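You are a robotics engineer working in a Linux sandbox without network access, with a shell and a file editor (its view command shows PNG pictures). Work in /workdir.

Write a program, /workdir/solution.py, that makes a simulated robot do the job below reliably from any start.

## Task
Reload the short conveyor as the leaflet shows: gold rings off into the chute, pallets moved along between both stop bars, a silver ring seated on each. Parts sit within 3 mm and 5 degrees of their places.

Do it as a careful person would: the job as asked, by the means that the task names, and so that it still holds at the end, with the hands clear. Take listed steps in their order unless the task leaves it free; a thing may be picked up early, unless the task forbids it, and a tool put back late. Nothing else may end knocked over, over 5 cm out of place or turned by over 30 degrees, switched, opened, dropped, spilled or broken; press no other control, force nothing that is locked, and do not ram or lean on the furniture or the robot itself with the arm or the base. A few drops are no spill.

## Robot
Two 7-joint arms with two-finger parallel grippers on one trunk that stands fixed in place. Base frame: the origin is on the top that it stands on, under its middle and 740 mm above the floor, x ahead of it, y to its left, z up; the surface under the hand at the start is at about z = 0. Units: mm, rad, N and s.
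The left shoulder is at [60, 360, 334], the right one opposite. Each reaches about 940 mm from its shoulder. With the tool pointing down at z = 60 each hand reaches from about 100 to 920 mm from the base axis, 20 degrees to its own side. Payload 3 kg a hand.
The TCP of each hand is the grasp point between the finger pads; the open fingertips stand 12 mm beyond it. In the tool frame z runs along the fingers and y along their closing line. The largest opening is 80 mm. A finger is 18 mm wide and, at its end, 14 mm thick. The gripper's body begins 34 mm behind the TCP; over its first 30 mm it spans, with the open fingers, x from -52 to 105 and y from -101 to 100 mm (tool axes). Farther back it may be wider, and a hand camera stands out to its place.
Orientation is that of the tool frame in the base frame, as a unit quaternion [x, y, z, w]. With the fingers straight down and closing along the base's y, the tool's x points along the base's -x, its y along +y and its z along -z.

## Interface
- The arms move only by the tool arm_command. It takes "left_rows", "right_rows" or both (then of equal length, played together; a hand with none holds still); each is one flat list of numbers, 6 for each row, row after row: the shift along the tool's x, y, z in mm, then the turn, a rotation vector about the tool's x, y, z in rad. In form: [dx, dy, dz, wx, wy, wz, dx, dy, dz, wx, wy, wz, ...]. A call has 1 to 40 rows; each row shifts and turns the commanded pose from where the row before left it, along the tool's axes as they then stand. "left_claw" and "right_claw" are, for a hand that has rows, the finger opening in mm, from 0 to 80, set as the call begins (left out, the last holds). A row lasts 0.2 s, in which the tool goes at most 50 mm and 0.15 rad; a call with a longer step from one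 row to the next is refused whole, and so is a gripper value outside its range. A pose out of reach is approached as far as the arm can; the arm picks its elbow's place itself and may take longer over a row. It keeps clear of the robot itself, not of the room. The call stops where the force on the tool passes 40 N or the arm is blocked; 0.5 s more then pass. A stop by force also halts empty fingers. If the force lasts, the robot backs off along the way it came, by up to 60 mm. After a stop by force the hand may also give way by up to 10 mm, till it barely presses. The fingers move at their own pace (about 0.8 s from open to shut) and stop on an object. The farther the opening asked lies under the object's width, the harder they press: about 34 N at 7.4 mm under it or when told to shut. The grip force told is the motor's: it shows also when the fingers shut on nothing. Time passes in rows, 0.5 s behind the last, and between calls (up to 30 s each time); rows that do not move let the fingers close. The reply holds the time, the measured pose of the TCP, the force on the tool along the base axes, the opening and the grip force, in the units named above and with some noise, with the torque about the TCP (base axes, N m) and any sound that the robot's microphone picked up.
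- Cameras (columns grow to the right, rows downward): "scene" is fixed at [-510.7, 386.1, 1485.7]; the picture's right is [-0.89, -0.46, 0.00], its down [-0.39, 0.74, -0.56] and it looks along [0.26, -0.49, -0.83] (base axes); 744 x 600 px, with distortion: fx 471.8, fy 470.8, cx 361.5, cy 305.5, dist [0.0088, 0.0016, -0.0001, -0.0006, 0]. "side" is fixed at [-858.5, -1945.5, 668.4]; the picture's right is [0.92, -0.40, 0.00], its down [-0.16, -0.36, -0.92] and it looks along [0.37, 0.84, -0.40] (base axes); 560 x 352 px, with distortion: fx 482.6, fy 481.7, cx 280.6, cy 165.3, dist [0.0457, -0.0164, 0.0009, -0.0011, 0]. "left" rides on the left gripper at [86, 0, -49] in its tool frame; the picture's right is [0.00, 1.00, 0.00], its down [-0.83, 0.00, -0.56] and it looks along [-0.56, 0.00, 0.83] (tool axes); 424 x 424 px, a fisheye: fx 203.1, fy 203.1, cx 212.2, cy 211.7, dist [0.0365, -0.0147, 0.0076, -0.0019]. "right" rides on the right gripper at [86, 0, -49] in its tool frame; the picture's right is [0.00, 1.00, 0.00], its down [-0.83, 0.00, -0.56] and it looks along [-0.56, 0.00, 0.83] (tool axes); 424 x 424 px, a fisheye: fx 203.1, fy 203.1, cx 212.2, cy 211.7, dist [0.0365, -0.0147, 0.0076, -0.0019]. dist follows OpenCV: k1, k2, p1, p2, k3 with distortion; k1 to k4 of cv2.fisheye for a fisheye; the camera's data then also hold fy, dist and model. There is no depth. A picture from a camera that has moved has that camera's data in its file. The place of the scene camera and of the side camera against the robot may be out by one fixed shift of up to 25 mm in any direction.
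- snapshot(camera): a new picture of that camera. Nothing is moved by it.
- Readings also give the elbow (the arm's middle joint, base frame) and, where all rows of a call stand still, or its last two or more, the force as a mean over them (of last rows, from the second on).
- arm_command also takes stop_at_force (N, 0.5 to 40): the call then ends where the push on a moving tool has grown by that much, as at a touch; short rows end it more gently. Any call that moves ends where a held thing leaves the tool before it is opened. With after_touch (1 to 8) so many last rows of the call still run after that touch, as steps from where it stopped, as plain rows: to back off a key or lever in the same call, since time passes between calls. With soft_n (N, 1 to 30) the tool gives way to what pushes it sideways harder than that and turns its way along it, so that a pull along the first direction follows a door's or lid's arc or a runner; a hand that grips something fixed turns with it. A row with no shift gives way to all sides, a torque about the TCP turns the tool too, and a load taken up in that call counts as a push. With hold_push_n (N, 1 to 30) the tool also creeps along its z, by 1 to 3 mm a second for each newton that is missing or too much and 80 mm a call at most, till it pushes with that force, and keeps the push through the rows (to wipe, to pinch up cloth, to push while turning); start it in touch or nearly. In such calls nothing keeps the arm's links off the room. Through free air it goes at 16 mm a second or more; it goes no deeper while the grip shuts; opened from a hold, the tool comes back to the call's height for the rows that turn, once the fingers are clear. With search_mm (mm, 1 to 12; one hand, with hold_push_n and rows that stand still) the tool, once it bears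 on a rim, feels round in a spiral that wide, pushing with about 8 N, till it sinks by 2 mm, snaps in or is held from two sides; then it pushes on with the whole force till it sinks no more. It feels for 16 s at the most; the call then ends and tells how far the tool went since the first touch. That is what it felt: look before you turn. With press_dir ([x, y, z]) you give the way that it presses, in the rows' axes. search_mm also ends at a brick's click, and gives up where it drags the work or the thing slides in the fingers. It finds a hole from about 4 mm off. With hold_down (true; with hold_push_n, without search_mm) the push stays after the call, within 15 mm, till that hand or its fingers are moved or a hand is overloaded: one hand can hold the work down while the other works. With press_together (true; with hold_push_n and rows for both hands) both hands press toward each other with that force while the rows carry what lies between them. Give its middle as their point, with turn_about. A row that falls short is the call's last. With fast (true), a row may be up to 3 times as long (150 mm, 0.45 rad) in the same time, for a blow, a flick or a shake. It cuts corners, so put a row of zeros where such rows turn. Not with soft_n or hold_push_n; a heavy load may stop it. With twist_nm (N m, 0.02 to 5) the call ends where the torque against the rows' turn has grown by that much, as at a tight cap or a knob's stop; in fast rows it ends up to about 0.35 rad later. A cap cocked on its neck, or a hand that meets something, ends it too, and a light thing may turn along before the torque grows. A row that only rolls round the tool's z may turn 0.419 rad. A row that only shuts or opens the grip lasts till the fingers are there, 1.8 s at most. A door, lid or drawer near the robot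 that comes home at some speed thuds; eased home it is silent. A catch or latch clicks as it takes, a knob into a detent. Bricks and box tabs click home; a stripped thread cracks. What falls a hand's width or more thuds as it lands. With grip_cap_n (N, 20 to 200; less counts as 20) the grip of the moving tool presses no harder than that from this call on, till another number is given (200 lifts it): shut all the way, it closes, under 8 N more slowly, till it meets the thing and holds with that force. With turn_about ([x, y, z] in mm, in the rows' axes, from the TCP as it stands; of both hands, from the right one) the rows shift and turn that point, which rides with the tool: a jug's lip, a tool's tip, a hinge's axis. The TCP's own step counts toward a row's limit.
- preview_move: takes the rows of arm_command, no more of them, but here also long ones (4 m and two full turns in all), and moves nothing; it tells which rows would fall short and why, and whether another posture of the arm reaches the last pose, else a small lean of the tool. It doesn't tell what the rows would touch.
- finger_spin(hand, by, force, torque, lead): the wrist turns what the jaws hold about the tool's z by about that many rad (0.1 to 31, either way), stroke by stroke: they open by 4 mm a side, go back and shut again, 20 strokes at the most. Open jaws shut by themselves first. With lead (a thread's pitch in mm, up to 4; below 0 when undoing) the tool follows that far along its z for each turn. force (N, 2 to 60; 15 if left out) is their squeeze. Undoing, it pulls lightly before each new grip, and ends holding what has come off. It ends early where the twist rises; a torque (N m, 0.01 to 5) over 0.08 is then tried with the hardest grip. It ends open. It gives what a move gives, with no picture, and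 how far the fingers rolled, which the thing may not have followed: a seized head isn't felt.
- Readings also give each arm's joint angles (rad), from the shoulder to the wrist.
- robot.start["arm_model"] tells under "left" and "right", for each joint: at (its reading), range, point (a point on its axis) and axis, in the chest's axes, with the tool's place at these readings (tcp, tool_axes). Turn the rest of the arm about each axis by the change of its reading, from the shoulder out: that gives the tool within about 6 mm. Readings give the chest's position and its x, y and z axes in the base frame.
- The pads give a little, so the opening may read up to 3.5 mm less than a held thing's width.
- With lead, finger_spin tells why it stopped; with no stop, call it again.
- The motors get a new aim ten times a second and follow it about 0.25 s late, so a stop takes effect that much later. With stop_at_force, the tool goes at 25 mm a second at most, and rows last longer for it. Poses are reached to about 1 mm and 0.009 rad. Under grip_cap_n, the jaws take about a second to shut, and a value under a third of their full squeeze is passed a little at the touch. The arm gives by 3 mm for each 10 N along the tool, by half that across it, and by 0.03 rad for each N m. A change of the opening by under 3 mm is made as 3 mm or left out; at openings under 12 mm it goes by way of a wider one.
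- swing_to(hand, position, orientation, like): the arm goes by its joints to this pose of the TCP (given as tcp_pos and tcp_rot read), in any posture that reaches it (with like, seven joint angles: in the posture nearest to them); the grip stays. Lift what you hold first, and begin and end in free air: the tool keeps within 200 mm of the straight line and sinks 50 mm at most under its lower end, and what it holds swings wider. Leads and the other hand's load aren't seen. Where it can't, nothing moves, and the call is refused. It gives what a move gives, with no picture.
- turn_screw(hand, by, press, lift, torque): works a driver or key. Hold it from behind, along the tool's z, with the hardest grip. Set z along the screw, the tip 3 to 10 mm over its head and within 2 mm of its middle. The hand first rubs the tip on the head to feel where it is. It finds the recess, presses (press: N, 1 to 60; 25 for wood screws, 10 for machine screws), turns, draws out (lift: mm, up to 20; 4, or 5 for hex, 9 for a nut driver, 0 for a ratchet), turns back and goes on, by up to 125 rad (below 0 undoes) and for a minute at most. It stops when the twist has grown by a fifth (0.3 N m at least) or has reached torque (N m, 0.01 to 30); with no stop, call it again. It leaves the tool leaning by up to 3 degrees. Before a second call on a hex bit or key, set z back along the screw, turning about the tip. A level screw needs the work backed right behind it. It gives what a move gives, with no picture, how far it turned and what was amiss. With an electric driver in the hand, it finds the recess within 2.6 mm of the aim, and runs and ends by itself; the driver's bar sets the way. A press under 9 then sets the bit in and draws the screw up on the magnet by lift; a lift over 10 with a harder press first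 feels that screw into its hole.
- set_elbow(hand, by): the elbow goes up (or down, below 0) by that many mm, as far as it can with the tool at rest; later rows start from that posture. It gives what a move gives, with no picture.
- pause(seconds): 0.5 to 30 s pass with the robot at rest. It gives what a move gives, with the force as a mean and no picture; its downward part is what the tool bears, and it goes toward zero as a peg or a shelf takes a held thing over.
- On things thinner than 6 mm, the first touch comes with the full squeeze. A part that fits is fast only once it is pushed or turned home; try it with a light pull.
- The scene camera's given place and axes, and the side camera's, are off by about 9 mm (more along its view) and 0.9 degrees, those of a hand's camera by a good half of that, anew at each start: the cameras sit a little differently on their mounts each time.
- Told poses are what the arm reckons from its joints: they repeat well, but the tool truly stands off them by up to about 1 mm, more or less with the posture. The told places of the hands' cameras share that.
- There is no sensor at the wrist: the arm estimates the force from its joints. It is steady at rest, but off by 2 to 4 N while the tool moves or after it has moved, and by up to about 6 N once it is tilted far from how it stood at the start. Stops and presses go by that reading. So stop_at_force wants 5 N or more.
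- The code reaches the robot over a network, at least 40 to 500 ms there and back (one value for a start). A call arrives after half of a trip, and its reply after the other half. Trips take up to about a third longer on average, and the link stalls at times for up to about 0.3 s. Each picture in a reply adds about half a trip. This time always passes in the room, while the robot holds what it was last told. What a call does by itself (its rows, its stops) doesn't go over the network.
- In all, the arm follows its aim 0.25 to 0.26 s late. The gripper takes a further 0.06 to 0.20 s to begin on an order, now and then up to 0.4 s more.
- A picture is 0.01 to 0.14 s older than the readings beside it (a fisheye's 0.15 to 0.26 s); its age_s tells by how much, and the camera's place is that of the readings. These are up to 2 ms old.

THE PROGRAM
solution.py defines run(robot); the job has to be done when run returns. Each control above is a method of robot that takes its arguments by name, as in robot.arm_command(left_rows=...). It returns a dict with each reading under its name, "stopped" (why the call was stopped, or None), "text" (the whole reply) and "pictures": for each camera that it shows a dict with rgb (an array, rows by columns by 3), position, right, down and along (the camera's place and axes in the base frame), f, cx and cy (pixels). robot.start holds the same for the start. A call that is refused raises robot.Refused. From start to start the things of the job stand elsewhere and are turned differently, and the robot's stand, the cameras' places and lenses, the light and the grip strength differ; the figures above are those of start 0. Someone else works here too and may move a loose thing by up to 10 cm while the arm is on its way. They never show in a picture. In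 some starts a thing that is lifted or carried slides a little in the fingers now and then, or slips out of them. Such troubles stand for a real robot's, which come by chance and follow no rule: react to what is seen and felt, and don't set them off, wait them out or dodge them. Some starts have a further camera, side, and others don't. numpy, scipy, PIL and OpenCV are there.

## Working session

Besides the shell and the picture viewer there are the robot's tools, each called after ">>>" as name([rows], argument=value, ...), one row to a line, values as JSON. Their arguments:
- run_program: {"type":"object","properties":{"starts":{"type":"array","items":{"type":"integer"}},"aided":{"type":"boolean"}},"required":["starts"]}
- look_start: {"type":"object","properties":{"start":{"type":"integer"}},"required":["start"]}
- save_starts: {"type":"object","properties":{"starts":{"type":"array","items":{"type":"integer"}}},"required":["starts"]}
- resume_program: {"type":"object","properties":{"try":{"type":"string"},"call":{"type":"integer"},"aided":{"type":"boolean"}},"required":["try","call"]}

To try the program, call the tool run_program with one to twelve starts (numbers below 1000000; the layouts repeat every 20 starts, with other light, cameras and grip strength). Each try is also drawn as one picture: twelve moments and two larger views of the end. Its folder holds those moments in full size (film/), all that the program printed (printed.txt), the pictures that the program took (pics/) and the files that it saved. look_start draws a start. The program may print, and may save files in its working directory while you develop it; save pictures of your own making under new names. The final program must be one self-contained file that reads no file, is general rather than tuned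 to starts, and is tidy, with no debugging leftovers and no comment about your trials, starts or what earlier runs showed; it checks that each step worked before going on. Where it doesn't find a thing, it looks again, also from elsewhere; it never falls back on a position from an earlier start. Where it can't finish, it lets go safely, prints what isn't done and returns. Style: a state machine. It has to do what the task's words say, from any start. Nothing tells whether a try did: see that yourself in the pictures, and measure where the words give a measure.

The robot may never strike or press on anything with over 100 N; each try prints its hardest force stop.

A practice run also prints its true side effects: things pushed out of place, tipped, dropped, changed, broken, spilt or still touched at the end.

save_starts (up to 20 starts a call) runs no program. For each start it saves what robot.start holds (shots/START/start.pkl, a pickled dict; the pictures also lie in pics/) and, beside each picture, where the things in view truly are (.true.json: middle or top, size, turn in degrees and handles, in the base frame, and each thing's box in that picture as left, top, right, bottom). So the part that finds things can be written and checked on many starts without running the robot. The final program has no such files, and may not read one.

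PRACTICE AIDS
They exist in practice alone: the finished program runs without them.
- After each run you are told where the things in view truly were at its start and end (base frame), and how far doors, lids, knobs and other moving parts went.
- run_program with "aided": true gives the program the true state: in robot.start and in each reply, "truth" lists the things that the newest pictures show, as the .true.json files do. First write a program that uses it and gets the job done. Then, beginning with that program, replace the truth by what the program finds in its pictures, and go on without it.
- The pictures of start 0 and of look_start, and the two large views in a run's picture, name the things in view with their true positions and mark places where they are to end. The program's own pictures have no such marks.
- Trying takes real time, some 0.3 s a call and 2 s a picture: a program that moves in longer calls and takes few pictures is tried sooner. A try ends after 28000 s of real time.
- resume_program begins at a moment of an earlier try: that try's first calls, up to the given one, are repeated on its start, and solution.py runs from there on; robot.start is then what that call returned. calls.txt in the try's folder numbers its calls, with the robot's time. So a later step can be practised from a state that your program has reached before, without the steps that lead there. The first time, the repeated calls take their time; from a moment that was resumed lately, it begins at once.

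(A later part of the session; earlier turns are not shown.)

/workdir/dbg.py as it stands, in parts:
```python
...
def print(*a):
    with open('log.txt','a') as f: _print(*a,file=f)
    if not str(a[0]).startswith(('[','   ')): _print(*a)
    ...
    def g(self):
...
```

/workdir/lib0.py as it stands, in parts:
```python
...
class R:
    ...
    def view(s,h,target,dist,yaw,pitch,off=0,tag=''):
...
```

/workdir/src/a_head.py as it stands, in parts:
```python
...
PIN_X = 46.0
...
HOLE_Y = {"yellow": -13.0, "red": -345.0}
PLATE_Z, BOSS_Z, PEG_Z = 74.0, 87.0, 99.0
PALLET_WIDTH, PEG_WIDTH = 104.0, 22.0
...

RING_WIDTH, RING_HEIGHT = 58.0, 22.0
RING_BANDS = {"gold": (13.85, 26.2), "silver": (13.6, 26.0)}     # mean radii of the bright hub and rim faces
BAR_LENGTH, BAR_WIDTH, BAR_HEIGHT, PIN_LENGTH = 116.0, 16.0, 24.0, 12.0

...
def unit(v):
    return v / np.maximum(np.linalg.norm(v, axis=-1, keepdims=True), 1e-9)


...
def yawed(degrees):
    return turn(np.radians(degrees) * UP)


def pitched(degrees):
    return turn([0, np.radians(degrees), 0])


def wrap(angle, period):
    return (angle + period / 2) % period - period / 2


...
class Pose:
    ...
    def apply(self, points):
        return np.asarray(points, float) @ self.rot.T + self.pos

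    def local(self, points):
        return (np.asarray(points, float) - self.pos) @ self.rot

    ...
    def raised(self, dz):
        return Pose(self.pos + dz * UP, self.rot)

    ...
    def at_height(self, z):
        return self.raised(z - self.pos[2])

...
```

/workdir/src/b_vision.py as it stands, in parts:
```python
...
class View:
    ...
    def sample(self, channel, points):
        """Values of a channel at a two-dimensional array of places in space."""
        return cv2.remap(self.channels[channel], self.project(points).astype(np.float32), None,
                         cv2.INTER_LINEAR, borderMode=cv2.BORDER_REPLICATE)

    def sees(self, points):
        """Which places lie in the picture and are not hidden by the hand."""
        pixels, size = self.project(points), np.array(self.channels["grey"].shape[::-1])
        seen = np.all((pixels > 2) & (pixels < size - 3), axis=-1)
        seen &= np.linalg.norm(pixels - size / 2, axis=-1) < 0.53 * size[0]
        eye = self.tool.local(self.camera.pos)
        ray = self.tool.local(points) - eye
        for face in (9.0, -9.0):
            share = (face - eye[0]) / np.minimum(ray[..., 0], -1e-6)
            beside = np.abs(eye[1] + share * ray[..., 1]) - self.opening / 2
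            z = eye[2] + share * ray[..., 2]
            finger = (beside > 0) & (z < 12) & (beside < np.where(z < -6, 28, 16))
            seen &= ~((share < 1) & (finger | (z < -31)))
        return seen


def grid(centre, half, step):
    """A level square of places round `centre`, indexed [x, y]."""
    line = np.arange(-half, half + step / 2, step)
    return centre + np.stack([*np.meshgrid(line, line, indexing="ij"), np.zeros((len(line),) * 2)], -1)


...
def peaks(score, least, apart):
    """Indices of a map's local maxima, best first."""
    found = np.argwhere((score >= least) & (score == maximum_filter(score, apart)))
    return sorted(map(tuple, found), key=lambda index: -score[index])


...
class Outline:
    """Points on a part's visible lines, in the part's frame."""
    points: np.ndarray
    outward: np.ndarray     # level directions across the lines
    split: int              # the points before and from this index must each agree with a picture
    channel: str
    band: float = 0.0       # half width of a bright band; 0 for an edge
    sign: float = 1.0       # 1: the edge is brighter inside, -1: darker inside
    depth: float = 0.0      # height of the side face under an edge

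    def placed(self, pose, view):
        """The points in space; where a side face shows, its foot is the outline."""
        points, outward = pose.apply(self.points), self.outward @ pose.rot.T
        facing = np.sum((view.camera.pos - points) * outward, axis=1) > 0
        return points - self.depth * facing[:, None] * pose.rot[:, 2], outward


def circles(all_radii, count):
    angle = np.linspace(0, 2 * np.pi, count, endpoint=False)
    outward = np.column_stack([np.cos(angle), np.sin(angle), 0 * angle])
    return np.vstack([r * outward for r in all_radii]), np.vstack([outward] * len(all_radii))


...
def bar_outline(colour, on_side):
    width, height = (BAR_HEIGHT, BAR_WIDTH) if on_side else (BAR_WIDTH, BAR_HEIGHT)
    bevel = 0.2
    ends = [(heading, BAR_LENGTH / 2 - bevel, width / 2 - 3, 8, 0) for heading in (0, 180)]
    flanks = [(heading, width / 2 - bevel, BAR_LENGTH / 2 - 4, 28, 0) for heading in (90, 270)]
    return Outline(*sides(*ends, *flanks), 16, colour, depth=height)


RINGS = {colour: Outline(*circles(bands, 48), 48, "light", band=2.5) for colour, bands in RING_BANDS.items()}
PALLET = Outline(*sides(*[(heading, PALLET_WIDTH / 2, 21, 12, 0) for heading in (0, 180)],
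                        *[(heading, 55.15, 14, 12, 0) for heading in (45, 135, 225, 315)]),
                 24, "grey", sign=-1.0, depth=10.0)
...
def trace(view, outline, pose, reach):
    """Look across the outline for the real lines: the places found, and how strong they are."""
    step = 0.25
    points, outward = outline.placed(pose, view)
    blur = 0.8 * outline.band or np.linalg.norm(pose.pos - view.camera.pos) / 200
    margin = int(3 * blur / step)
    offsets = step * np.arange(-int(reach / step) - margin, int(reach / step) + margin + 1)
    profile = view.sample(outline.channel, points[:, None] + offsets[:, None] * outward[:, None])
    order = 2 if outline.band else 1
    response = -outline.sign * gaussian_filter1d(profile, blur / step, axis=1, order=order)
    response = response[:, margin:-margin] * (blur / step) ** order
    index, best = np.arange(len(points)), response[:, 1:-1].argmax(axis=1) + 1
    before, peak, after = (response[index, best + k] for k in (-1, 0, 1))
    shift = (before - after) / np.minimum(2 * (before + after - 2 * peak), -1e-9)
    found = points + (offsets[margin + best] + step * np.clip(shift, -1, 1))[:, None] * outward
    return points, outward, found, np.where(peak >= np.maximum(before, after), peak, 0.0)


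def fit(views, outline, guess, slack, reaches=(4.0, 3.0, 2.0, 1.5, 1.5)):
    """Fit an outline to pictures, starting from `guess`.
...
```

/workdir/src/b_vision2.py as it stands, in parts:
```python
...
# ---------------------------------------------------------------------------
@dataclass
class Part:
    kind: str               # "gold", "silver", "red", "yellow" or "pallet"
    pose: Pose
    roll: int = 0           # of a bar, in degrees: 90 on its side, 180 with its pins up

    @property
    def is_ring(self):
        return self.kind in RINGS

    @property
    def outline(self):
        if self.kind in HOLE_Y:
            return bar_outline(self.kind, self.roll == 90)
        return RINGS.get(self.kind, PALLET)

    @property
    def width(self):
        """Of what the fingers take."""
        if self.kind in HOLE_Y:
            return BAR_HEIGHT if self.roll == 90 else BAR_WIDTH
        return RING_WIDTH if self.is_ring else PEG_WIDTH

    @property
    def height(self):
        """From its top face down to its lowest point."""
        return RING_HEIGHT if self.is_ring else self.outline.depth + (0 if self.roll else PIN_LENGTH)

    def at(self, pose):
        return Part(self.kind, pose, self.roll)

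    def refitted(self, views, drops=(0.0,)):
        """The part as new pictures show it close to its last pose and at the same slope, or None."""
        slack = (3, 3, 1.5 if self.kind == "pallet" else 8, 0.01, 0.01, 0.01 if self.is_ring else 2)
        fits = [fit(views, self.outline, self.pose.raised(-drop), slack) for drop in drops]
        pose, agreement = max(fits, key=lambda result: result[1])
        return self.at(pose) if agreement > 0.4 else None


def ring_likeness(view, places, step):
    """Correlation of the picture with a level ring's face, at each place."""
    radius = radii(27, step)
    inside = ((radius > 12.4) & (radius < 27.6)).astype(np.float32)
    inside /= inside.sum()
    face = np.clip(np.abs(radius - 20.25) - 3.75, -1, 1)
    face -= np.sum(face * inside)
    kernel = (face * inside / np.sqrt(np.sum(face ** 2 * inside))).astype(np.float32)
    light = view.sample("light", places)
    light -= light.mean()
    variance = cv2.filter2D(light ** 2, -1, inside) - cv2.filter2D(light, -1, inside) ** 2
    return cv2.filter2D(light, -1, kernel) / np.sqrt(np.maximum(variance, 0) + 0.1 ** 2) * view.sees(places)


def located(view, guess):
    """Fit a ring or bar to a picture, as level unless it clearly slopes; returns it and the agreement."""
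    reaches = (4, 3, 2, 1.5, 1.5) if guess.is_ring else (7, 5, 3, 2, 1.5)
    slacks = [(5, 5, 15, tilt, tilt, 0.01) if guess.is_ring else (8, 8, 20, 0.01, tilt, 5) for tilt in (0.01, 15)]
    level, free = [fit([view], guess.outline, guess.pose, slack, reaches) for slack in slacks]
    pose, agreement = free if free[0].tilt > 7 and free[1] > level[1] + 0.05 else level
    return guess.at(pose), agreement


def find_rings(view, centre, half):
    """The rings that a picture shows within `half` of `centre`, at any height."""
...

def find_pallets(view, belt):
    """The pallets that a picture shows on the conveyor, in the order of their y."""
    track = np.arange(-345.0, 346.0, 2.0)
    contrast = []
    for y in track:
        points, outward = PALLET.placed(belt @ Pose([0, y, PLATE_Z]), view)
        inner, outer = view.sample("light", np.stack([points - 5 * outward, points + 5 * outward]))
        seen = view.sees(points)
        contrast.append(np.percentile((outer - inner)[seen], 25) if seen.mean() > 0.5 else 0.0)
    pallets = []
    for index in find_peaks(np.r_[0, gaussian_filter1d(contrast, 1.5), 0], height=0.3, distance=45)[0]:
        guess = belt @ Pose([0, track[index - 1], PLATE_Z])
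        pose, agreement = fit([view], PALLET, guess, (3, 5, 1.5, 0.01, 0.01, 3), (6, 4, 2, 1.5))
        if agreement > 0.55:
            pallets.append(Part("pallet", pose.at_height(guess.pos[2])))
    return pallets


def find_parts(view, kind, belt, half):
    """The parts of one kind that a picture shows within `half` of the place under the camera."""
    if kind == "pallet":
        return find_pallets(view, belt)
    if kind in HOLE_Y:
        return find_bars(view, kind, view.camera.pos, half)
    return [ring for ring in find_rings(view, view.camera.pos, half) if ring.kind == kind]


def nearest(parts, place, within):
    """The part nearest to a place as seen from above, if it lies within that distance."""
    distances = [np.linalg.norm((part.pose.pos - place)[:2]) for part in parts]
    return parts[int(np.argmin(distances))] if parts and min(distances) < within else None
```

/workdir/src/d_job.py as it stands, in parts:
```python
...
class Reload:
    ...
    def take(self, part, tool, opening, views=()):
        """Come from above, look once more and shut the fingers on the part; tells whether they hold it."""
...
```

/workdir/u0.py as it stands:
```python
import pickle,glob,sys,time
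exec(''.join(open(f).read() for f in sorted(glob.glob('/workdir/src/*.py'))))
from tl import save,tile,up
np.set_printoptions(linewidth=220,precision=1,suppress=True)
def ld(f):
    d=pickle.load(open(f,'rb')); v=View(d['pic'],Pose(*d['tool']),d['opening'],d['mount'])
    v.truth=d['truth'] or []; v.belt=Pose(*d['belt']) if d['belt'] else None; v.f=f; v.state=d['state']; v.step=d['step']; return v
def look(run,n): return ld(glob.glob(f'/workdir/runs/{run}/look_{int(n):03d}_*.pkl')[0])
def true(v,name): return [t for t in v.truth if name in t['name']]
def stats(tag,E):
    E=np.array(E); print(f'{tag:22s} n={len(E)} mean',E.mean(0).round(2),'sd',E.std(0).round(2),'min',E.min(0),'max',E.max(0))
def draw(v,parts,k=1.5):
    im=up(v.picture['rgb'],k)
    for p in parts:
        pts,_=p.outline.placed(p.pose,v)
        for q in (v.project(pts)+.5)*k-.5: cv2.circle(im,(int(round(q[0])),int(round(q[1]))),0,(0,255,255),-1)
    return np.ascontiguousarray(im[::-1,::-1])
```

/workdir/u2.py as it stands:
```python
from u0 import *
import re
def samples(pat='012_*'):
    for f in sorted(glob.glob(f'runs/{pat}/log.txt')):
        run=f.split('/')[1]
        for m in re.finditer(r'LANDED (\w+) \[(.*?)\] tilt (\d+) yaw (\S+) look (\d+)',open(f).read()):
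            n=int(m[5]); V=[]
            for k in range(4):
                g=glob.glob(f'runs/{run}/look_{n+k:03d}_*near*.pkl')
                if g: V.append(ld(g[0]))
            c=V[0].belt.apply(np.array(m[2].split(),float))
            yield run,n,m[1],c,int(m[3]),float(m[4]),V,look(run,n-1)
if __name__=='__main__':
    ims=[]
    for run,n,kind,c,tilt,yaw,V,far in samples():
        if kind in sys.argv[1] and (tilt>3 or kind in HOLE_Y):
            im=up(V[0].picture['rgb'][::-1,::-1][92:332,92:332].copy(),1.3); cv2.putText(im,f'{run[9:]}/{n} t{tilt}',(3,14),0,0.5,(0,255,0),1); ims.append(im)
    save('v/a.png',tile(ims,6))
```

View /workdir/v/a.png

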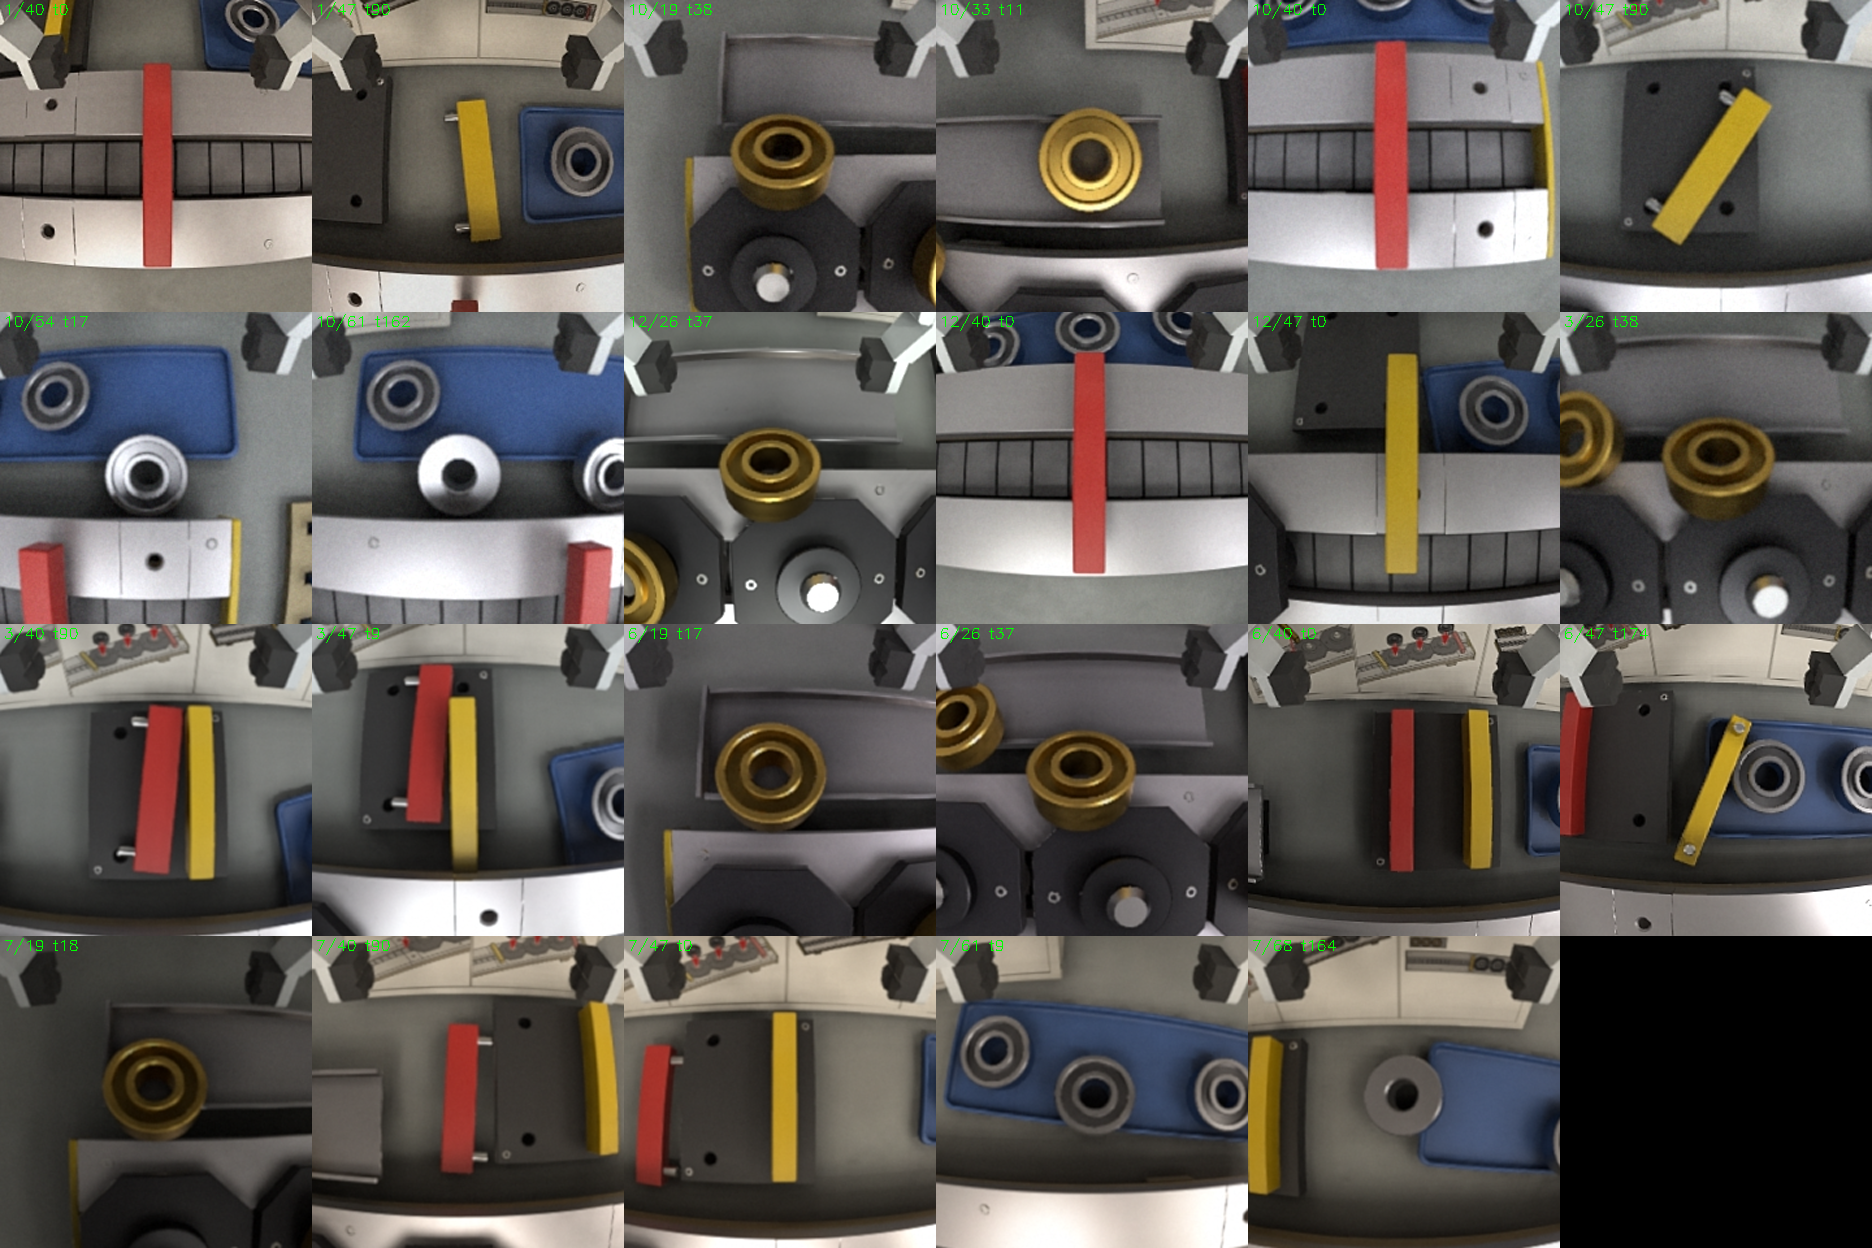

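```bash
cd /workdir && python - <<'EOF'
def sub(f,a,b):
    s=open(f).read(); assert s.count(a)==1,(f,a,s.count(a)); open(f,'w').write(s.replace(a,b))
f='src/b_vision.py'
sub(f,'''    response = -outline.sign * gaussian_filter1d(profile, blur / step, axis=1, order=order)
''','''    response = gaussian_filter1d(profile, blur / step, axis=1, order=order)
    response = -outline.sign * response if outline.sign else np.abs(response)
''')
sub(f,'-1: darker inside','-1: darker inside, 0: either')
EOF
cat > u3.py <<'EOF'
from u2 import *
BORE=11.5
EDGES=Outline(*circles((BORE,28.7),48),48,'light',sign=0)
def ring_guesses(view, centre, half):
    step=1.5; x,y,_=np.moveaxis(grid(np.zeros(3),33,step),-1,0)
    kernels=[]
    for tilt,heading in [(0,0),*[(t,h) for t in (27,40) for h in range(0,180,30)]]:
        z=(x+1j*y)*np.exp(-1j*np.radians(heading)); c=np.cos(np.radians(tilt))
        r=np.hypot(z.real/c,z.imag); normal=np.angle(z.real/c**2+1j*z.imag)+np.radians(heading)
        w=sum(np.exp(-((r-R)/1.3)**2/2)/R for R in (BORE,28.7)); w/=w.sum()
        kernels.append((tilt,heading,(w*np.cos(2*normal)).astype(np.float32),(w*np.sin(2*normal)).astype(np.float32)))
    out=[]
    for z in (24,45,66,85,105):
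        places=grid(np.r_[centre[:2],z],half+30,step)
        gx,gy=np.gradient(cv2.GaussianBlur(view.sample('light',places),None,0.7))
        n=(gx**2+gy**2+0.04**2)/np.maximum(view.sees(places),1e-6).astype(np.float32)
        a,b=(gx**2-gy**2)/n,2*gx*gy/n
        S=np.array([cv2.filter2D(a,-1,k[2])+cv2.filter2D(b,-1,k[3]) for k in kernels])
        best=S.max(0); arg=S.argmax(0)
        out+=[(best[i],places[i],*kernels[arg[i]][:2]) for i in peaks(best,0.3,15)]
    return sorted(out,key=lambda g:-g[0])
def off(view,p,c): return np.linalg.norm(np.cross(c-view.camera.pos,unit(p-view.camera.pos)))
if __name__=='__main__':
  for run,n,kind,c,tilt,yaw,V,far in samples():
    if kind in HOLE_Y or (tilt<3 and n%3): continue
    s=f'{run[9:]}/{n} {kind} t{tilt}:'
    for v,half in ((far,160),(V[0],40)):
        t=time.time(); G=ring_guesses(v,v.camera.pos,half); t=time.time()-t
        T=[np.array(t['centre'])+[0,0,10] for t in v.truth if 'hub ring' in t['name']]
        hit=[g for g in G if off(v,g[1],c+[0,0,10])<12]; false=[g for g in G if min(off(v,g[1],q) for q in T)>20]
        old=nearest(find_rings(v,c,20),c,15)
        s+=f" | hit {hit[0][0]:.2f} dz {hit[0][1][2]-c[2]-10:4.0f} t{hit[0][2]:2d}" if hit else ' | MISS'
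        s+=f" false {false[0][0] if false else 0:.2f} old {'-' if old is None else round(old.pose.tilt)}"
    print(s,f'{t:.2f}')
EOF
python u3.py
```

```text
1/33 gold t0: | hit 0.90 dz   -3 t 0 false 0.50 old 0 | hit 0.88 dz   -3 t 0 false 0.30 old 0 0.11
1/54 silver t0: | hit 0.87 dz   -1 t 0 false 0.44 old 0 | hit 0.82 dz   -1 t 0 false 0.39 old 0 0.11
10/19 gold t38: | hit 0.86 dz  -63 t40 false 0.55 old - | hit 0.84 dz  -21 t40 false 0.61 old - 0.11
10/33 gold t11: | hit 0.83 dz    9 t27 false 0.59 old - | hit 0.81 dz  -10 t 0 false 0.38 old - 0.11
10/54 silver t17: | hit 0.82 dz   -5 t 0 false 0.46 old - | hit 0.86 dz   -5 t 0 false 0.42 old - 0.11
10/61 silver t162: | hit 0.77 dz   -5 t 0 false 0.44 old - | hit 0.90 dz   -5 t 0 false 0.35 old - 0.11
12/26 gold t37: | hit 0.88 dz  -62 t40 false 0.64 old - | hit 0.82 dz  -20 t40 false 0.60 old - 0.11
12/33 gold t0: | hit 0.73 dz  -15 t27 false 0.57 old 0 | hit 0.71 dz  -15 t27 false 0.61 old 12 0.11
12/54 silver t0: | hit 0.68 dz  -36 t 0 false 0.47 old 0 | hit 0.64 dz    4 t27 false 0.43 old 0 0.11
3/26 gold t38: | hit 0.83 dz  -63 t40 false 0.59 old - | hit 0.79 dz  -21 t40 false 0.61 old 35 0.11
3/33 gold t0: | hit 0.86 dz   -3 t 0 false 0.53 old 0 | hit 0.86 dz   -3 t 0 false 0.32 old 0 0.11
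3/54 silver t0: | hit 0.83 dz   -8 t27 false 0.55 old 0 | hit 0.87 dz   -8 t 0 false 0.39 old 0 0.11
6/19 gold t17: | hit 0.85 dz  -55 t27 false 0.58 old 15 | hit 0.79 dz  -13 t 0 false 0.37 old 14 0.11
6/26 gold t37: | hit 0.85 dz  -62 t40 false 0.62 old - | hit 0.79 dz  -20 t40 false 0.61 old - 0.11
6/33 gold t0: | hit 0.87 dz   -3 t 0 false 0.56 old 0 | hit 0.85 dz   -3 t 0 false 0.35 old 0 0.11
6/54 silver t0: | hit 0.72 dz  -15 t27 false 0.48 old 0 | hit 0.65 dz  -15 t27 false 0.40 old 0 0.11
7/19 gold t18: | hit 0.89 dz  -55 t27 false 0.68 old 17 | hit 0.82 dz  -13 t27 false 0.35 old 16 0.11
7/33 gold t0: | hit 0.86 dz   -3 t 0 false 0.53 old 0 | hit 0.84 dz   -3 t 0 false 0.37 old 0 0.11
7/54 silver t0: | hit 0.86 dz   -1 t 0 false 0.50 old 0 | hit 0.88 dz   -1 t 0 false 0.00 old 0 0.11
7/61 silver t9: | hit 0.86 dz   -5 t40 false 0.48 old 10 | hit 0.83 dz   -5 t27 false 0.00 old 0 0.11
7/68 silver t164: | hit 0.79 dz   17 t27 false 0.44 old - | hit 0.77 dz   -4 t 0 false 0.35 old - 0.12
```

```bash
cd /workdir && cat > u4.py <<'EOF'
from u3 import *
def along_sight(view,place,z):
    eye=view.camera.pos; return eye+(place-eye)*(z-eye[2])/(place[2]-eye[2])
def ring_any(views,place):
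    slopes=[np.eye(3)]+[yawed(h)@pitched(30)@yawed(-h) for h in range(0,360,60)]
    F=[fit(views,EDGES,Pose(along_sight(views[0],place,z),r),(8,8,15,20,20,.01),(4,3,2,1.5)) for z in range(22,125,12) for r in slopes]
    return sorted(F,key=lambda f:-f[1])
def bar_any(views,colour,guess):
    F=[(*fit(views,bar_outline(colour,side),Pose(along_sight(views[0],guess.pos,z),guess.rot@pitched(p)),(10,10,20,.01,20,8),(10,7,5,3,2,1.5)),side) for z in range(18,115,16) for p in (0,-25,25) for side in (False,True)]
    return sorted(F,key=lambda f:-f[1])
def bar_guesses(view,colour,centre,half):
    places = grid(np.r_[centre[:2], 50.0], half + BAR_LENGTH / 2, 1.0)
    share = {name: cv2.GaussianBlur(view.sample(name, places) / (view.sample("grey", places) + 10), None, 1) for name in ("red", "yellow")}
    is_red = share["red"] > np.maximum(0.5, share["yellow"])
    mask = is_red if colour == "red" else (share["yellow"] > 0.6) & ~is_red
    mask = cv2.morphologyEx((mask & view.sees(places)).astype(np.uint8), cv2.MORPH_OPEN, np.ones((5, 5), np.uint8))
    count, labels = cv2.connectedComponents(mask)
    for label in range(1, count):
        patch = places[labels == label]
        if len(patch) < 500: continue
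        axis = np.linalg.eigh(np.cov(patch[:, :2].T))[1][:, 1]
        frame = Pose(patch.mean(axis=0), yawed(wrap(np.degrees(np.arctan2(axis[1], axis[0])), 180)))
        low, high = np.percentile(frame.local(patch), (0.5, 99.5), axis=0)
        length, width, _ = high - low
        if length > 2.5 * width: yield Pose(frame.apply((low+high)/2),frame.rot)
if __name__=='__main__':
  for run,n,kind,c,tilt,yaw,V,far in samples():
    if kind not in sys.argv[1] or (kind not in HOLE_Y and tilt<3 and n%3): continue
    s=f'{run[9:]}/{n} {kind} t{tilt}:'; t=time.time(); v=V[0]
    if kind in HOLE_Y:
        g=min(bar_guesses(v,kind,v.camera.pos,60),key=lambda g:np.linalg.norm((g.pos-c)[:2]))
        F=bar_any(V[:3],kind,g); p,a,side=F[0]
        e=p.local(c)-([0,0,-8] if side else [0,0,-18]); other=max(f[1] for f in F if f[2]!=side)
        s+=f' side {side} a {a:.2f} other {other:.2f} pitch {p.tilt:.0f} err {e}'
    else:
        g=[g for g in ring_guesses(v,v.camera.pos,40) if off(v,g[1],c+[0,0,10])<12][0]
        F=ring_any(V[:3],g[1]); p,a=F[0]
        other=max([f[1] for f in F if np.linalg.norm(f[0].pos-p.pos)>3 or f[0].rot[:,2]@p.rot[:,2]<0.99]+[0])
        ba=fit(V[:3],RINGS[kind],p,(.01,)*6,(1.5,))[1]
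        gr=fit(V[:3],Outline(*circles((16.3,23.7),48),48,'light',sign=0),p,(.01,)*6,(1.5,))[1]
        s+=f' a {a:.2f} other {other:.2f} tilt {p.tilt:.0f} err {p.apply([0,0,-11])-c} band {ba:.2f} groove {gr:.2f}'
    print(s,f'{time.time()-t:.1f}s')
EOF
python u4.py gold,silver & python u4.py red,yellow > /tmp/o2; wait; cat /tmp/o2
```

```text
1/33 gold t0: a 0.79 other 0.58 tilt 4 err [ 0.1  0.1 -1.4] band 0.68 groove 0.61 0.6s
1/54 silver t0: a 0.97 other 0.69 tilt 1 err [-0.8  0.  -2.2] band 0.90 groove 0.56 0.6s
10/19 gold t38: a 0.49 other 0.40 tilt 38 err [-2.4  1.1 -0.7] band 0.92 groove 0.72 0.6s
10/33 gold t11: a 0.85 other 0.65 tilt 10 err [-0.6  2.1 -0.8] band 0.94 groove 0.50 0.6s
10/54 silver t17: a 0.87 other 0.58 tilt 18 err [-1.2 -0.2 -0.8] band 0.76 groove 0.41 0.6s
10/61 silver t162: a 0.90 other 0.61 tilt 17 err [-0.7  0.4 -0.9] band 0.89 groove 0.15 0.6s
12/26 gold t37: a 0.60 other 0.36 tilt 37 err [-0.8  0.1 -0.2] band 0.96 groove 0.83 0.6s
12/33 gold t0: a 0.74 other 0.58 tilt 2 err [ 0.   0.2 -0.8] band 0.81 groove 0.76 0.6s
12/54 silver t0: a 0.54 other 0.54 tilt 7 err [ 0.3 -0.5 -2.8] band 0.48 groove 0.60 0.6s
3/26 gold t38: a 0.47 other 0.42 tilt 38 err [-0.8 -0.7 -1.2] band 0.67 groove 0.62 0.6s
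3/33 gold t0: a 0.70 other 0.54 tilt 5 err [ 1.3 -1.1 -1.1] band 0.65 groove 0.78 0.6s
3/54 silver t0: a 0.85 other 0.74 tilt 4 err [-0.5 -0.  -1.4] band 0.85 groove 0.77 0.6s
6/19 gold t17: a 0.63 other 0.53 tilt 17 err [-0.8  0.5 -0.3] band 0.90 groove 0.87 0.6s
6/26 gold t37: a 0.53 other 0.42 tilt 37 err [-1.5  1.   0.9] band 0.93 groove 0.81 0.6s
6/33 gold t0: a 0.80 other 0.61 tilt 3 err [ 0.8  0.2 -0.2] band 0.81 groove 0.94 0.6s
6/54 silver t0: a 0.58 other 0.55 tilt 25 err [ 3.2 -3.5 -2.5] band 0.47 groove 0.50 0.6s
7/19 gold t18: a 0.53 other 0.48 tilt 20 err [-2.9  0.5 -0.6] band 0.85 groove 0.67 0.6s
7/33 gold t0: a 0.75 other 0.60 tilt 4 err [-0.7  0.7 -0.5] band 0.78 groove 0.88 0.6s
7/54 silver t0: a 0.97 other 0.66 tilt 1 err [-1.3 -0.8 -2.1] band 0.92 groove 0.85 0.6s
7/61 silver t9: a 0.78 other 0.58 tilt 8 err [-0.2 -0.4 -3. ] band 0.94 groove 0.90 0.6s
7/68 silver t164: a 0.62 other 0.52 tilt 15 err [ 0.1 -1.  -2.2] band 0.39 groove 0.19 0.6s
1/40 red t0: side False a 0.94 other 0.36 pitch 0 err [0.2 0.4 1.2] 0.5s
1/47 yellow t90: side True a 0.67 other 0.50 pitch 0 err [0.9 6.5 1.4] 0.5s
10/40 red t0: side False a 0.91 other 0.43 pitch 0 err [ 0.9 -0.4  1.4] 0.5s
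10/47 yellow t90: side True a 0.83 other 0.46 pitch 0 err [0.8 6.6 1. ] 0.5s
12/40 red t0: side False a 0.94 other 0.40 pitch 0 err [ 0.3 -0.2  0.7] 0.5s
12/47 yellow t0: side False a 0.94 other 0.51 pitch 0 err [ 0.1 -0.9  0.8] 0.5s
3/40 red t90: side True a 0.76 other 0.50 pitch 0 err [-0.2  5.1  1.1] 0.5s
3/47 yellow t9: side False a 0.50 other 0.45 pitch 9 err [-0.   0.1  1. ] 0.5s
6/40 red t0: side False a 1.00 other 0.52 pitch 0 err [ 0.5 -0.2  0.6] 0.5s
6/47 yellow t174: side False a 0.64 other 0.45 pitch 2 err [ 0.9  0.  13.1] 0.5s
7/40 red t90: side True a 0.67 other 0.52 pitch 0 err [ 0.8 -5.9  1.2] 0.5s
7/47 yellow t0: side False a 1.00 other 0.48 pitch 0 err [0.6 0.6 1.1] 0.5s
```

```bash
cd /workdir && python - <<'EOF'
def sub(f,a,b):
    s=open(f).read(); assert s.count(a)==1,(f,a,s.count(a)); open(f,'w').write(s.replace(a,b))
sub('src/a_head.py','RING_WIDTH, RING_HEIGHT = 58.0, 22.0\n','RING_WIDTH, RING_HEIGHT = 58.0, 22.0\nRING_EDGES = (11.5, 28.7)       # radii of the bore and the rim\n')
sub('src/b_vision.py','PALLET = Outline(','RING_BACK = Outline(*circles(RING_EDGES, 48), 48, "light", sign=0.0)\nPALLET = Outline(')
sub('src/b_vision.py','''    def sees(self, points):''','''    def behind(self, place, z):
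        """The place at height `z` that looks to be where `place` is."""
        eye = self.camera.pos
        return eye + (place - eye) * (z - eye[2]) / (place[2] - eye[2])

    def sees(self, points):''')
f='src/b_vision2.py'
s=open(f).read()
head=s[:s.index('@dataclass\nclass Part')]
pallets=s[s.index('def find_pallets'):s.index('def find_parts')]
near=s[s.index('def nearest'):]
like=s[s.index('def ring_likeness'):s.index('def located')]
body='''@dataclass
class Part:
    kind: str               # "gold", "silver", "red", "yellow" or "pallet"
    pose: Pose              # of the face that lies on top
    roll: int = 0           # in degrees: 90 for a bar on its side, 180 for a part that is upside down

    @property
    def is_ring(self):
        return self.kind in RINGS

    @property
    def outline(self):
        if self.is_ring:
            return RING_BACK if self.roll else RINGS[self.kind]
        return PALLET if self.kind == "pallet" else bar_outline(self.kind, self.roll == 90)

    @property
    def width(self):
        """Of what the fingers take."""
        if self.kind in HOLE_Y:
            return BAR_HEIGHT if self.roll == 90 else BAR_WIDTH
        return RING_WIDTH if self.is_ring else PEG_WIDTH

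    @property
    def height(self):
        """From its top face down to its lowest point."""
        return RING_HEIGHT if self.is_ring else self.outline.depth + (0 if self.roll else PIN_LENGTH)

    def at(self, pose):
        return Part(self.kind, pose, self.roll)

    def fitted(self, views, shift, slope=0.01):
        """The part as pictures show it within about `shift` mm and `slope` degrees, and the agreement."""
        if self.is_ring:
            slack, reaches = (shift, shift, 3 * shift, slope, slope, 0.01), (4, 3, 2, 1.5, 1.5)
        else:
            rise = 1.5 if self.kind == "pallet" else 3 * shift
            slack, reaches = (shift, shift, rise, 0.01, slope, shift), (shift + 1, 0.7 * shift + 1, 3, 2, 1.5)
        pose, agreement = fit(views, self.outline, self.pose, slack, reaches)
        return self.at(pose), agreement

    def refitted(self, views, drops=(0.0,)):
        """The part as new pictures show it close to its last pose, or None."""
        part, agreement = best_of(self.at(self.pose.raised(-drop)).fitted(views, 3) for drop in drops)
        return part if agreement > 0.4 else None


def best_of(fits):
    return max(fits, key=lambda result: result[1])


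'''+like+'''def ring_at(view, place):
    """A ring at `place`, of the colour that the picture shows there."""
    face = (place + circles((14, 18, 22, 26), 24)[0])[None]
    golden = np.percentile(view.sample("yellow", face) / (view.sample("grey", face) + 5), 70) > 0.35
    return Part("gold" if golden else "silver", Pose(place))


def distinct(view, scored):
    """Of (score, place) pairs, the best place along each line of sight."""
    places = []
    for _, place in sorted(scored, key=lambda pair: -pair[0]):
        sight = unit(place - view.camera.pos)
        if all(np.linalg.norm(np.cross(other - view.camera.pos, sight)) > 20 for other in places):
            places.append(place)
    return places


def find_rings(view, centre, half):
    """The level rings, face up, that a picture shows within `half` of `centre`."""
    step, scored = 1.5, []
    for z in RING_LEVELS:
        places = grid(np.r_[centre[:2], z], half + 30, step)
        score = ring_likeness(view, places, step)
        scored += [(score[index], places[index]) for index in peaks(score, 0.4, 15)]
    fits = [ring_at(view, place).fitted([view], 5) for place in distinct(view, scored)]
    return [ring for ring, agreement in fits if agreement > 0.6]


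def spot_rings(view, centre, half):
    """Roughly where a picture shows rings in any attitude, by the ellipses of their bores and rims."""
    step, kernels, scored = 1.5, [], []
    x, y, _ = np.moveaxis(grid(np.zeros(3), 33, step), -1, 0)
    for tilt, heading in [(0, 0), *product((27, 40), range(0, 180, 30))]:
        axis, squash = np.exp(1j * np.radians(heading)), np.cos(np.radians(tilt))
        spot = (x + 1j * y) / axis
        weight = sum(np.exp(-((np.hypot(spot.real / squash, spot.imag) - r) / 1.3) ** 2 / 2) / r for r in RING_EDGES)
        normal = np.angle((spot.real / squash ** 2 + 1j * spot.imag) * axis)
        kernels.append(np.float32([np.cos(2 * normal), np.sin(2 * normal)] * weight / weight.sum()))
    for z in RING_LEVELS:
        places = grid(np.r_[centre[:2], z], half + 30, step)
        gx, gy = np.gradient(cv2.GaussianBlur(view.sample("light", places), None, 0.7))
        edges = np.float32([gx ** 2 - gy ** 2, 2 * gx * gy] / (gx ** 2 + gy ** 2 + 0.04 ** 2) * view.sees(places))
        score = np.max([sum(cv2.filter2D(e, -1, k) for e, k in zip(edges, kernel)) for kernel in kernels], axis=0)
        scored += [(score[index], places[index]) for index in peaks(score, 0.62, 15)]
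    return [ring_at(view, place) for place in distinct(view, scored)]


def is_plain(view, ring):
    """Whether the face of a ring that lies on top has no groove."""
    steps = np.arange(14.0, 26.5, 0.5)
    profile = view.sample("light", ring.pose.apply(circles(steps, 36)[0]).reshape(len(steps), 36, 3)).mean(axis=1)
    return np.std(profile - np.polyval(np.polyfit(steps, profile, 1), steps)) < 0.025


def spot_bars(view, colour, centre, half):
    """Roughly where a picture shows stop bars of one colour."""
    places = grid(np.r_[centre[:2], 50.0], half + BAR_LENGTH / 2, 1.0)
    share = {name: cv2.GaussianBlur(view.sample(name, places) / (view.sample("grey", places) + 10), None, 1)
             for name in ("red", "yellow")}
    is_red = share["red"] > np.maximum(0.5, share["yellow"])
    mask = is_red if colour == "red" else (share["yellow"] > 0.6) & ~is_red
    mask = cv2.morphologyEx((mask & view.sees(places)).astype(np.uint8), cv2.MORPH_OPEN, np.ones((5, 5), np.uint8))
    count, labels = cv2.connectedComponents(mask)
    bars = []
    for label in range(1, count):
        patch = places[labels == label]
        if len(patch) < 800:
            continue
        axis = np.linalg.eigh(np.cov(patch[:, :2].T))[1][:, 1]
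        frame = Pose(patch.mean(axis=0), yawed(wrap(np.degrees(np.arctan2(axis[1], axis[0])), 180)))
        low, high = np.percentile(frame.local(patch), (0.5, 99.5), axis=0)
        length, width, _ = high - low
        if length > 2 * width and width > 11:
            z = view.camera.pos[2] + (frame.pos - view.camera.pos)[2] * BAR_LENGTH / (length + 2)
            bars.append(Part(colour, Pose(view.behind(frame.apply((low + high) / 2), np.clip(z, 16, 110)), frame.rot)))
    return bars


def shows_pins(view, bar):
    """Whether the pins of a bar stand up from the face that lies on top."""
    patches = bar.pose.apply([grid([x, 0, 0], 1.5, 1).reshape(-1, 3) for x in (0, PIN_X, -PIN_X)])
    middle, *ends = np.mean(view.sample(bar.kind, patches) / (view.sample("grey", patches) + 10), axis=1)
    return min(ends) < 0.4 * middle


def pin_side(view, bar):
    """Which way along its y (1 or -1) the pins of a bar point that lies on an even ground."""
    def ribbing(side):
        patches = [bar.pose.apply(grid([x, side * (BAR_HEIGHT + PIN_LENGTH) / 2, -BAR_WIDTH / 2], 7, 0.5)[:, 8:-8])
                   for x in (PIN_X, -PIN_X)]
        return sum(view.sample("light", patch).mean(axis=1).std() for patch in patches)

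    return max((1, -1), key=ribbing)


def find_bars(view, colour, centre, half):
    """The level, upright stop bars of one colour that a picture shows."""
    fits = [bar.fitted([view], 7) for bar in spot_bars(view, colour, centre, half)]
    return [bar for bar, agreement in fits if agreement > 0.6 and not shows_pins(view, bar)]


'''+pallets+'''def find_parts(view, kind, belt, half):
    """The level, upright parts of one kind that a picture shows within `half` of the place under the camera."""
    if kind == "pallet":
        return find_pallets(view, belt)
    if kind in HOLE_Y:
        return find_bars(view, kind, view.camera.pos, half)
    return [ring for ring in find_rings(view, view.camera.pos, half) if ring.kind == kind]


def spot_parts(view, kind, belt, half):
    """Likewise, but in any attitude and only roughly placed."""
    if kind in HOLE_Y:
        return spot_bars(view, kind, view.camera.pos, half)
    pallets = find_pallets(view, belt)
    if kind == "pallet":
        return pallets
    rings = find_rings(view, view.camera.pos, half)
    known = [ring.pose.pos for ring in rings] + [pallet.pose.at_height(BOSS_Z).pos for pallet in pallets]
    rings += [ring for ring in spot_rings(view, view.camera.pos, half)
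              if all(np.linalg.norm(view.behind(ring.pose.pos, place[2]) - place) > 15 for place in known)]
    return [ring for ring in rings if ring.kind == kind]


def resolve(views, rough):
    """The attitude and place of a spotted ring or bar from several pictures, or None."""
    def best(roll):
        if rough.is_ring:
            slopes = [np.eye(3)] + [yawed(heading) @ pitched(30) @ yawed(-heading) for heading in range(0, 360, 60)]
        else:
            slopes = [rough.pose.rot @ pitched(slope) for slope in (0, -25, 25)]
        guesses = [Pose(views[0].behind(rough.pose.pos, z), rot) for z in range(18, 125, 12) for rot in slopes]
        return best_of(Part(rough.kind, guess, roll).fitted(views, 9, 20) for guess in guesses)

    if rough.is_ring:
        part, agreement = best(180)
        if agreement < 0.5 or not is_plain(views[0], part):
            part, agreement = best(0)
    else:
        part, agreement = best_of((best(0), best(90)))
        if not part.roll and shows_pins(views[0], part):
            part.roll = 180
    if part.pose.tilt < (6 if part.is_ring else 3):
        part, agreement = part.at(Pose(part.pose.pos, yawed(part.pose.yaw))).fitted(views, 3)
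    return part if agreement > 0.4 else None


'''+near
open(f,'w').write(head+'RING_LEVELS = (24, 48, 72, 92, 109, 122)    # heights at which pictures are searched for rings\n\n\n'+body)
EOF
cat > u5.py <<'EOF'
from u2 import *
for run,n,kind,c,tilt,yaw,V,far in samples():
    if kind not in sys.argv[1]: continue
    s=f'{run[9:]}/{n} {kind} t{tilt}:'; t=time.time(); v=V[0]
    P=spot_parts(far,kind,v.belt,200); T=[np.array(t['centre'])+[0,0,11] for t in far.truth if kind in t['name']]
    d=[min(np.linalg.norm(far.behind(p.pose.pos,q[2])-q) for q in T) for p in P]
    s+=f" far {min([np.linalg.norm((p.pose.pos-c)[:2]) for p in P]+[999]):.0f} false {sum(x>25 for x in d)}"
    r=nearest(spot_parts(v,kind,v.belt,100),c,30)
    p=r and resolve(V[:3],r)
    if p:
        e=p.pose.local(c)+[0,0,11 if p.is_ring else {0:18,90:8,180:6}[p.roll]]
        s+=f' roll {p.roll} tilt {p.pose.tilt:.0f} err {e}'
        if p.is_ring:
            steps = np.arange(14.0, 26.5, 0.5)
            pr = v.sample("light", p.pose.apply(circles(steps, 36)[0]).reshape(len(steps), 36, 3)).mean(axis=1)
            s+=f' rough {np.std(pr - np.polyval(np.polyfit(steps, pr, 1), steps)):.3f}'
        if p.roll==90: s+=f' pins {pin_side(v,p)}'
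    else: s+=f' NONE {r is not None}'
    if p and tilt==0 and p.pose.tilt==0 and abs(e).max()<1.6 and p.roll==0 and 'false 0' in s: continue
    print(s,f'{time.time()-t:.1f}s')
EOF
python u5.py gold,red & python u5.py silver,yellow > /tmp/o2; wait; cat /tmp/o2
```

```text
1/19 gold t0: far 1 false 0 roll 0 tilt 0 err [0.8 0.1 0.4] rough 0.259 3.2s
1/26 gold t0: far 1 false 0 roll 0 tilt 0 err [1.  0.5 0.8] rough 0.210 3.0s
1/33 gold t0: far 1 false 0 roll 0 tilt 0 err [1.  0.1 1.2] rough 0.165 2.9s
1/40 red t0: far 1 false 0 roll 0 tilt 0 err [0.1 0.4 1.2] 0.7s
10/19 gold t38: far 16 false 0 roll 0 tilt 38 err [ 1.4 -1.1  1.5] rough 0.383 2.9s
10/26 gold t0: far 1 false 0 roll 0 tilt 0 err [ 0.7 -1.2  1.1] rough 0.227 3.0s
10/33 gold t11: far 2 false 0 roll 0 tilt 9 err [ 1.  -2.   0.2] rough 0.170 3.0s
10/40 red t0: far 1 false 0 roll 0 tilt 0 err [ 0.8 -0.4  1.3] 0.7s
12/19 gold t0: far 0 false 0 roll 0 tilt 0 err [-0.3 -0.6  0.9] rough 0.196 3.1s
12/26 gold t37: far 13 false 0 roll 0 tilt 37 err [ 0.8  0.  -0.1] rough 0.362 3.2s
12/33 gold t0: far 0 false 0 roll 0 tilt 0 err [ 0.2 -0.1  0.5] rough 0.161 3.3s
12/40 red t0: far 2 false 0 roll 0 tilt 0 err [ 0.3 -0.2  0.6] 0.6s
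3/19 gold t0: far 2 false 0 roll 0 tilt 0 err [-0.9  0.4  0.9] rough 0.215 2.9s
3/26 gold t38: far 20 false 0 roll 0 tilt 38 err [0.5 0.9 0.1] rough 0.319 2.9s
3/33 gold t0: far 1 false 0 roll 0 tilt 0 err [-0.   1.3  1.1] rough 0.177 3.0s
3/40 red t90: far 5 false 0 roll 90 tilt 0 err [-0.2  5.1  1.1] pins 1 0.7s
6/19 gold t17: far 11 false 0 roll 0 tilt 16 err [ 0.9 -0.1  0.3] rough 0.367 3.0s
6/26 gold t37: far 15 false 0 roll 0 tilt 37 err [ 2.1 -0.9 -0.4] rough 0.366 3.0s
6/33 gold t0: far 1 false 0 roll 0 tilt 0 err [-0.3  0.3  0.4] rough 0.303 3.1s
6/40 red t0: far 2 false 0 roll 0 tilt 0 err [ 0.5 -0.2  0.6] 0.7s
7/19 gold t18: far 9 false 0 roll 0 tilt 18 err [ 2.6 -0.7  0.7] rough 0.387 2.9s
7/26 gold t0: far 1 false 0 roll 0 tilt 0 err [ 1.3 -0.9  0.6] rough 0.227 2.9s
7/33 gold t0: far 3 false 0 roll 0 tilt 0 err [ 1.6 -0.4  1.5] rough 0.190 3.0s
7/40 red t90: far 4 false 0 roll 90 tilt 0 err [ 0.9 -5.9  1.2] pins -1 0.7s
1/47 yellow t90: far 5 false 0 roll 90 tilt 0 err [0.9 6.5 1.4] pins 1 0.8s
1/54 silver t0: far 2 false 0 roll 0 tilt 0 err [0.8 0.1 1.2] rough 0.177 3.0s
1/61 silver t0: far 1 false 0 roll 0 tilt 0 err [-0.   0.6  0.9] rough 0.172 3.0s
1/68 silver t0: far 2 false 0 roll 0 tilt 0 err [1.  0.1 0.8] rough 0.163 2.9s
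10/47 yellow t90: far 11 false 0 roll 90 tilt 0 err [0.8 6.6 1. ] pins 1 0.7s
10/54 silver t17: far 2 false 0 roll 0 tilt 21 err [ 0.6  0.5 -0.2] rough 0.150 2.8s
10/61 silver t162: far 1 false 0 roll 180 tilt 17 err [ 0.9 -0.4  0.7] rough 0.013 2.0s
10/68 silver t0: far 1 false 0 roll 0 tilt 0 err [0.7 0.5 2. ] rough 0.169 3.0s
12/47 yellow t0: far 1 false 0 roll 0 tilt 0 err [ 0.1 -0.9  0.8] 0.7s
12/54 silver t0: far 2 false 0 roll 0 tilt 0 err [ 1.5 -0.6  1.3] rough 0.181 3.0s
12/61 silver t0: far 2 false 0 roll 0 tilt 0 err [ 0.3 -0.4  1.2] rough 0.170 2.9s
3/47 yellow t9: far 9 false 0 roll 180 tilt 9 err [ -7.6   0.1 -33.3] 0.6s
3/54 silver t0: far 1 false 0 roll 0 tilt 0 err [-0.   0.3  1.3] rough 0.179 2.9s
3/61 silver t0: far 1 false 0 roll 0 tilt 0 err [ 0.2 -0.5  2. ] rough 0.193 2.9s
6/47 yellow t174: far 10 false 0 roll 180 tilt 0 err [ 1.2 -0.1  1.5] 0.7s
6/54 silver t0: far 1 false 0 roll 0 tilt 0 err [-0.1 -0.1  1.7] rough 0.253 2.9s
6/61 silver t0: far 2 false 0 roll 0 tilt 0 err [0.6 0.4 1.4] rough 0.233 3.0s
7/47 yellow t0: far 1 false 0 roll 0 tilt 0 err [0.6 0.6 1.1] 0.7s
7/54 silver t0: far 2 false 0 roll 0 tilt 0 err [1.4 0.8 1.6] rough 0.182 3.0s
7/61 silver t9: far 3 false 0 roll 0 tilt 10 err [0.4 0.7 2.2] rough 0.250 2.9s
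7/68 silver t164: far 1 false 0 roll 180 tilt 15 err [-0.1  0.4  2.3] rough 0.008 2.0s
```

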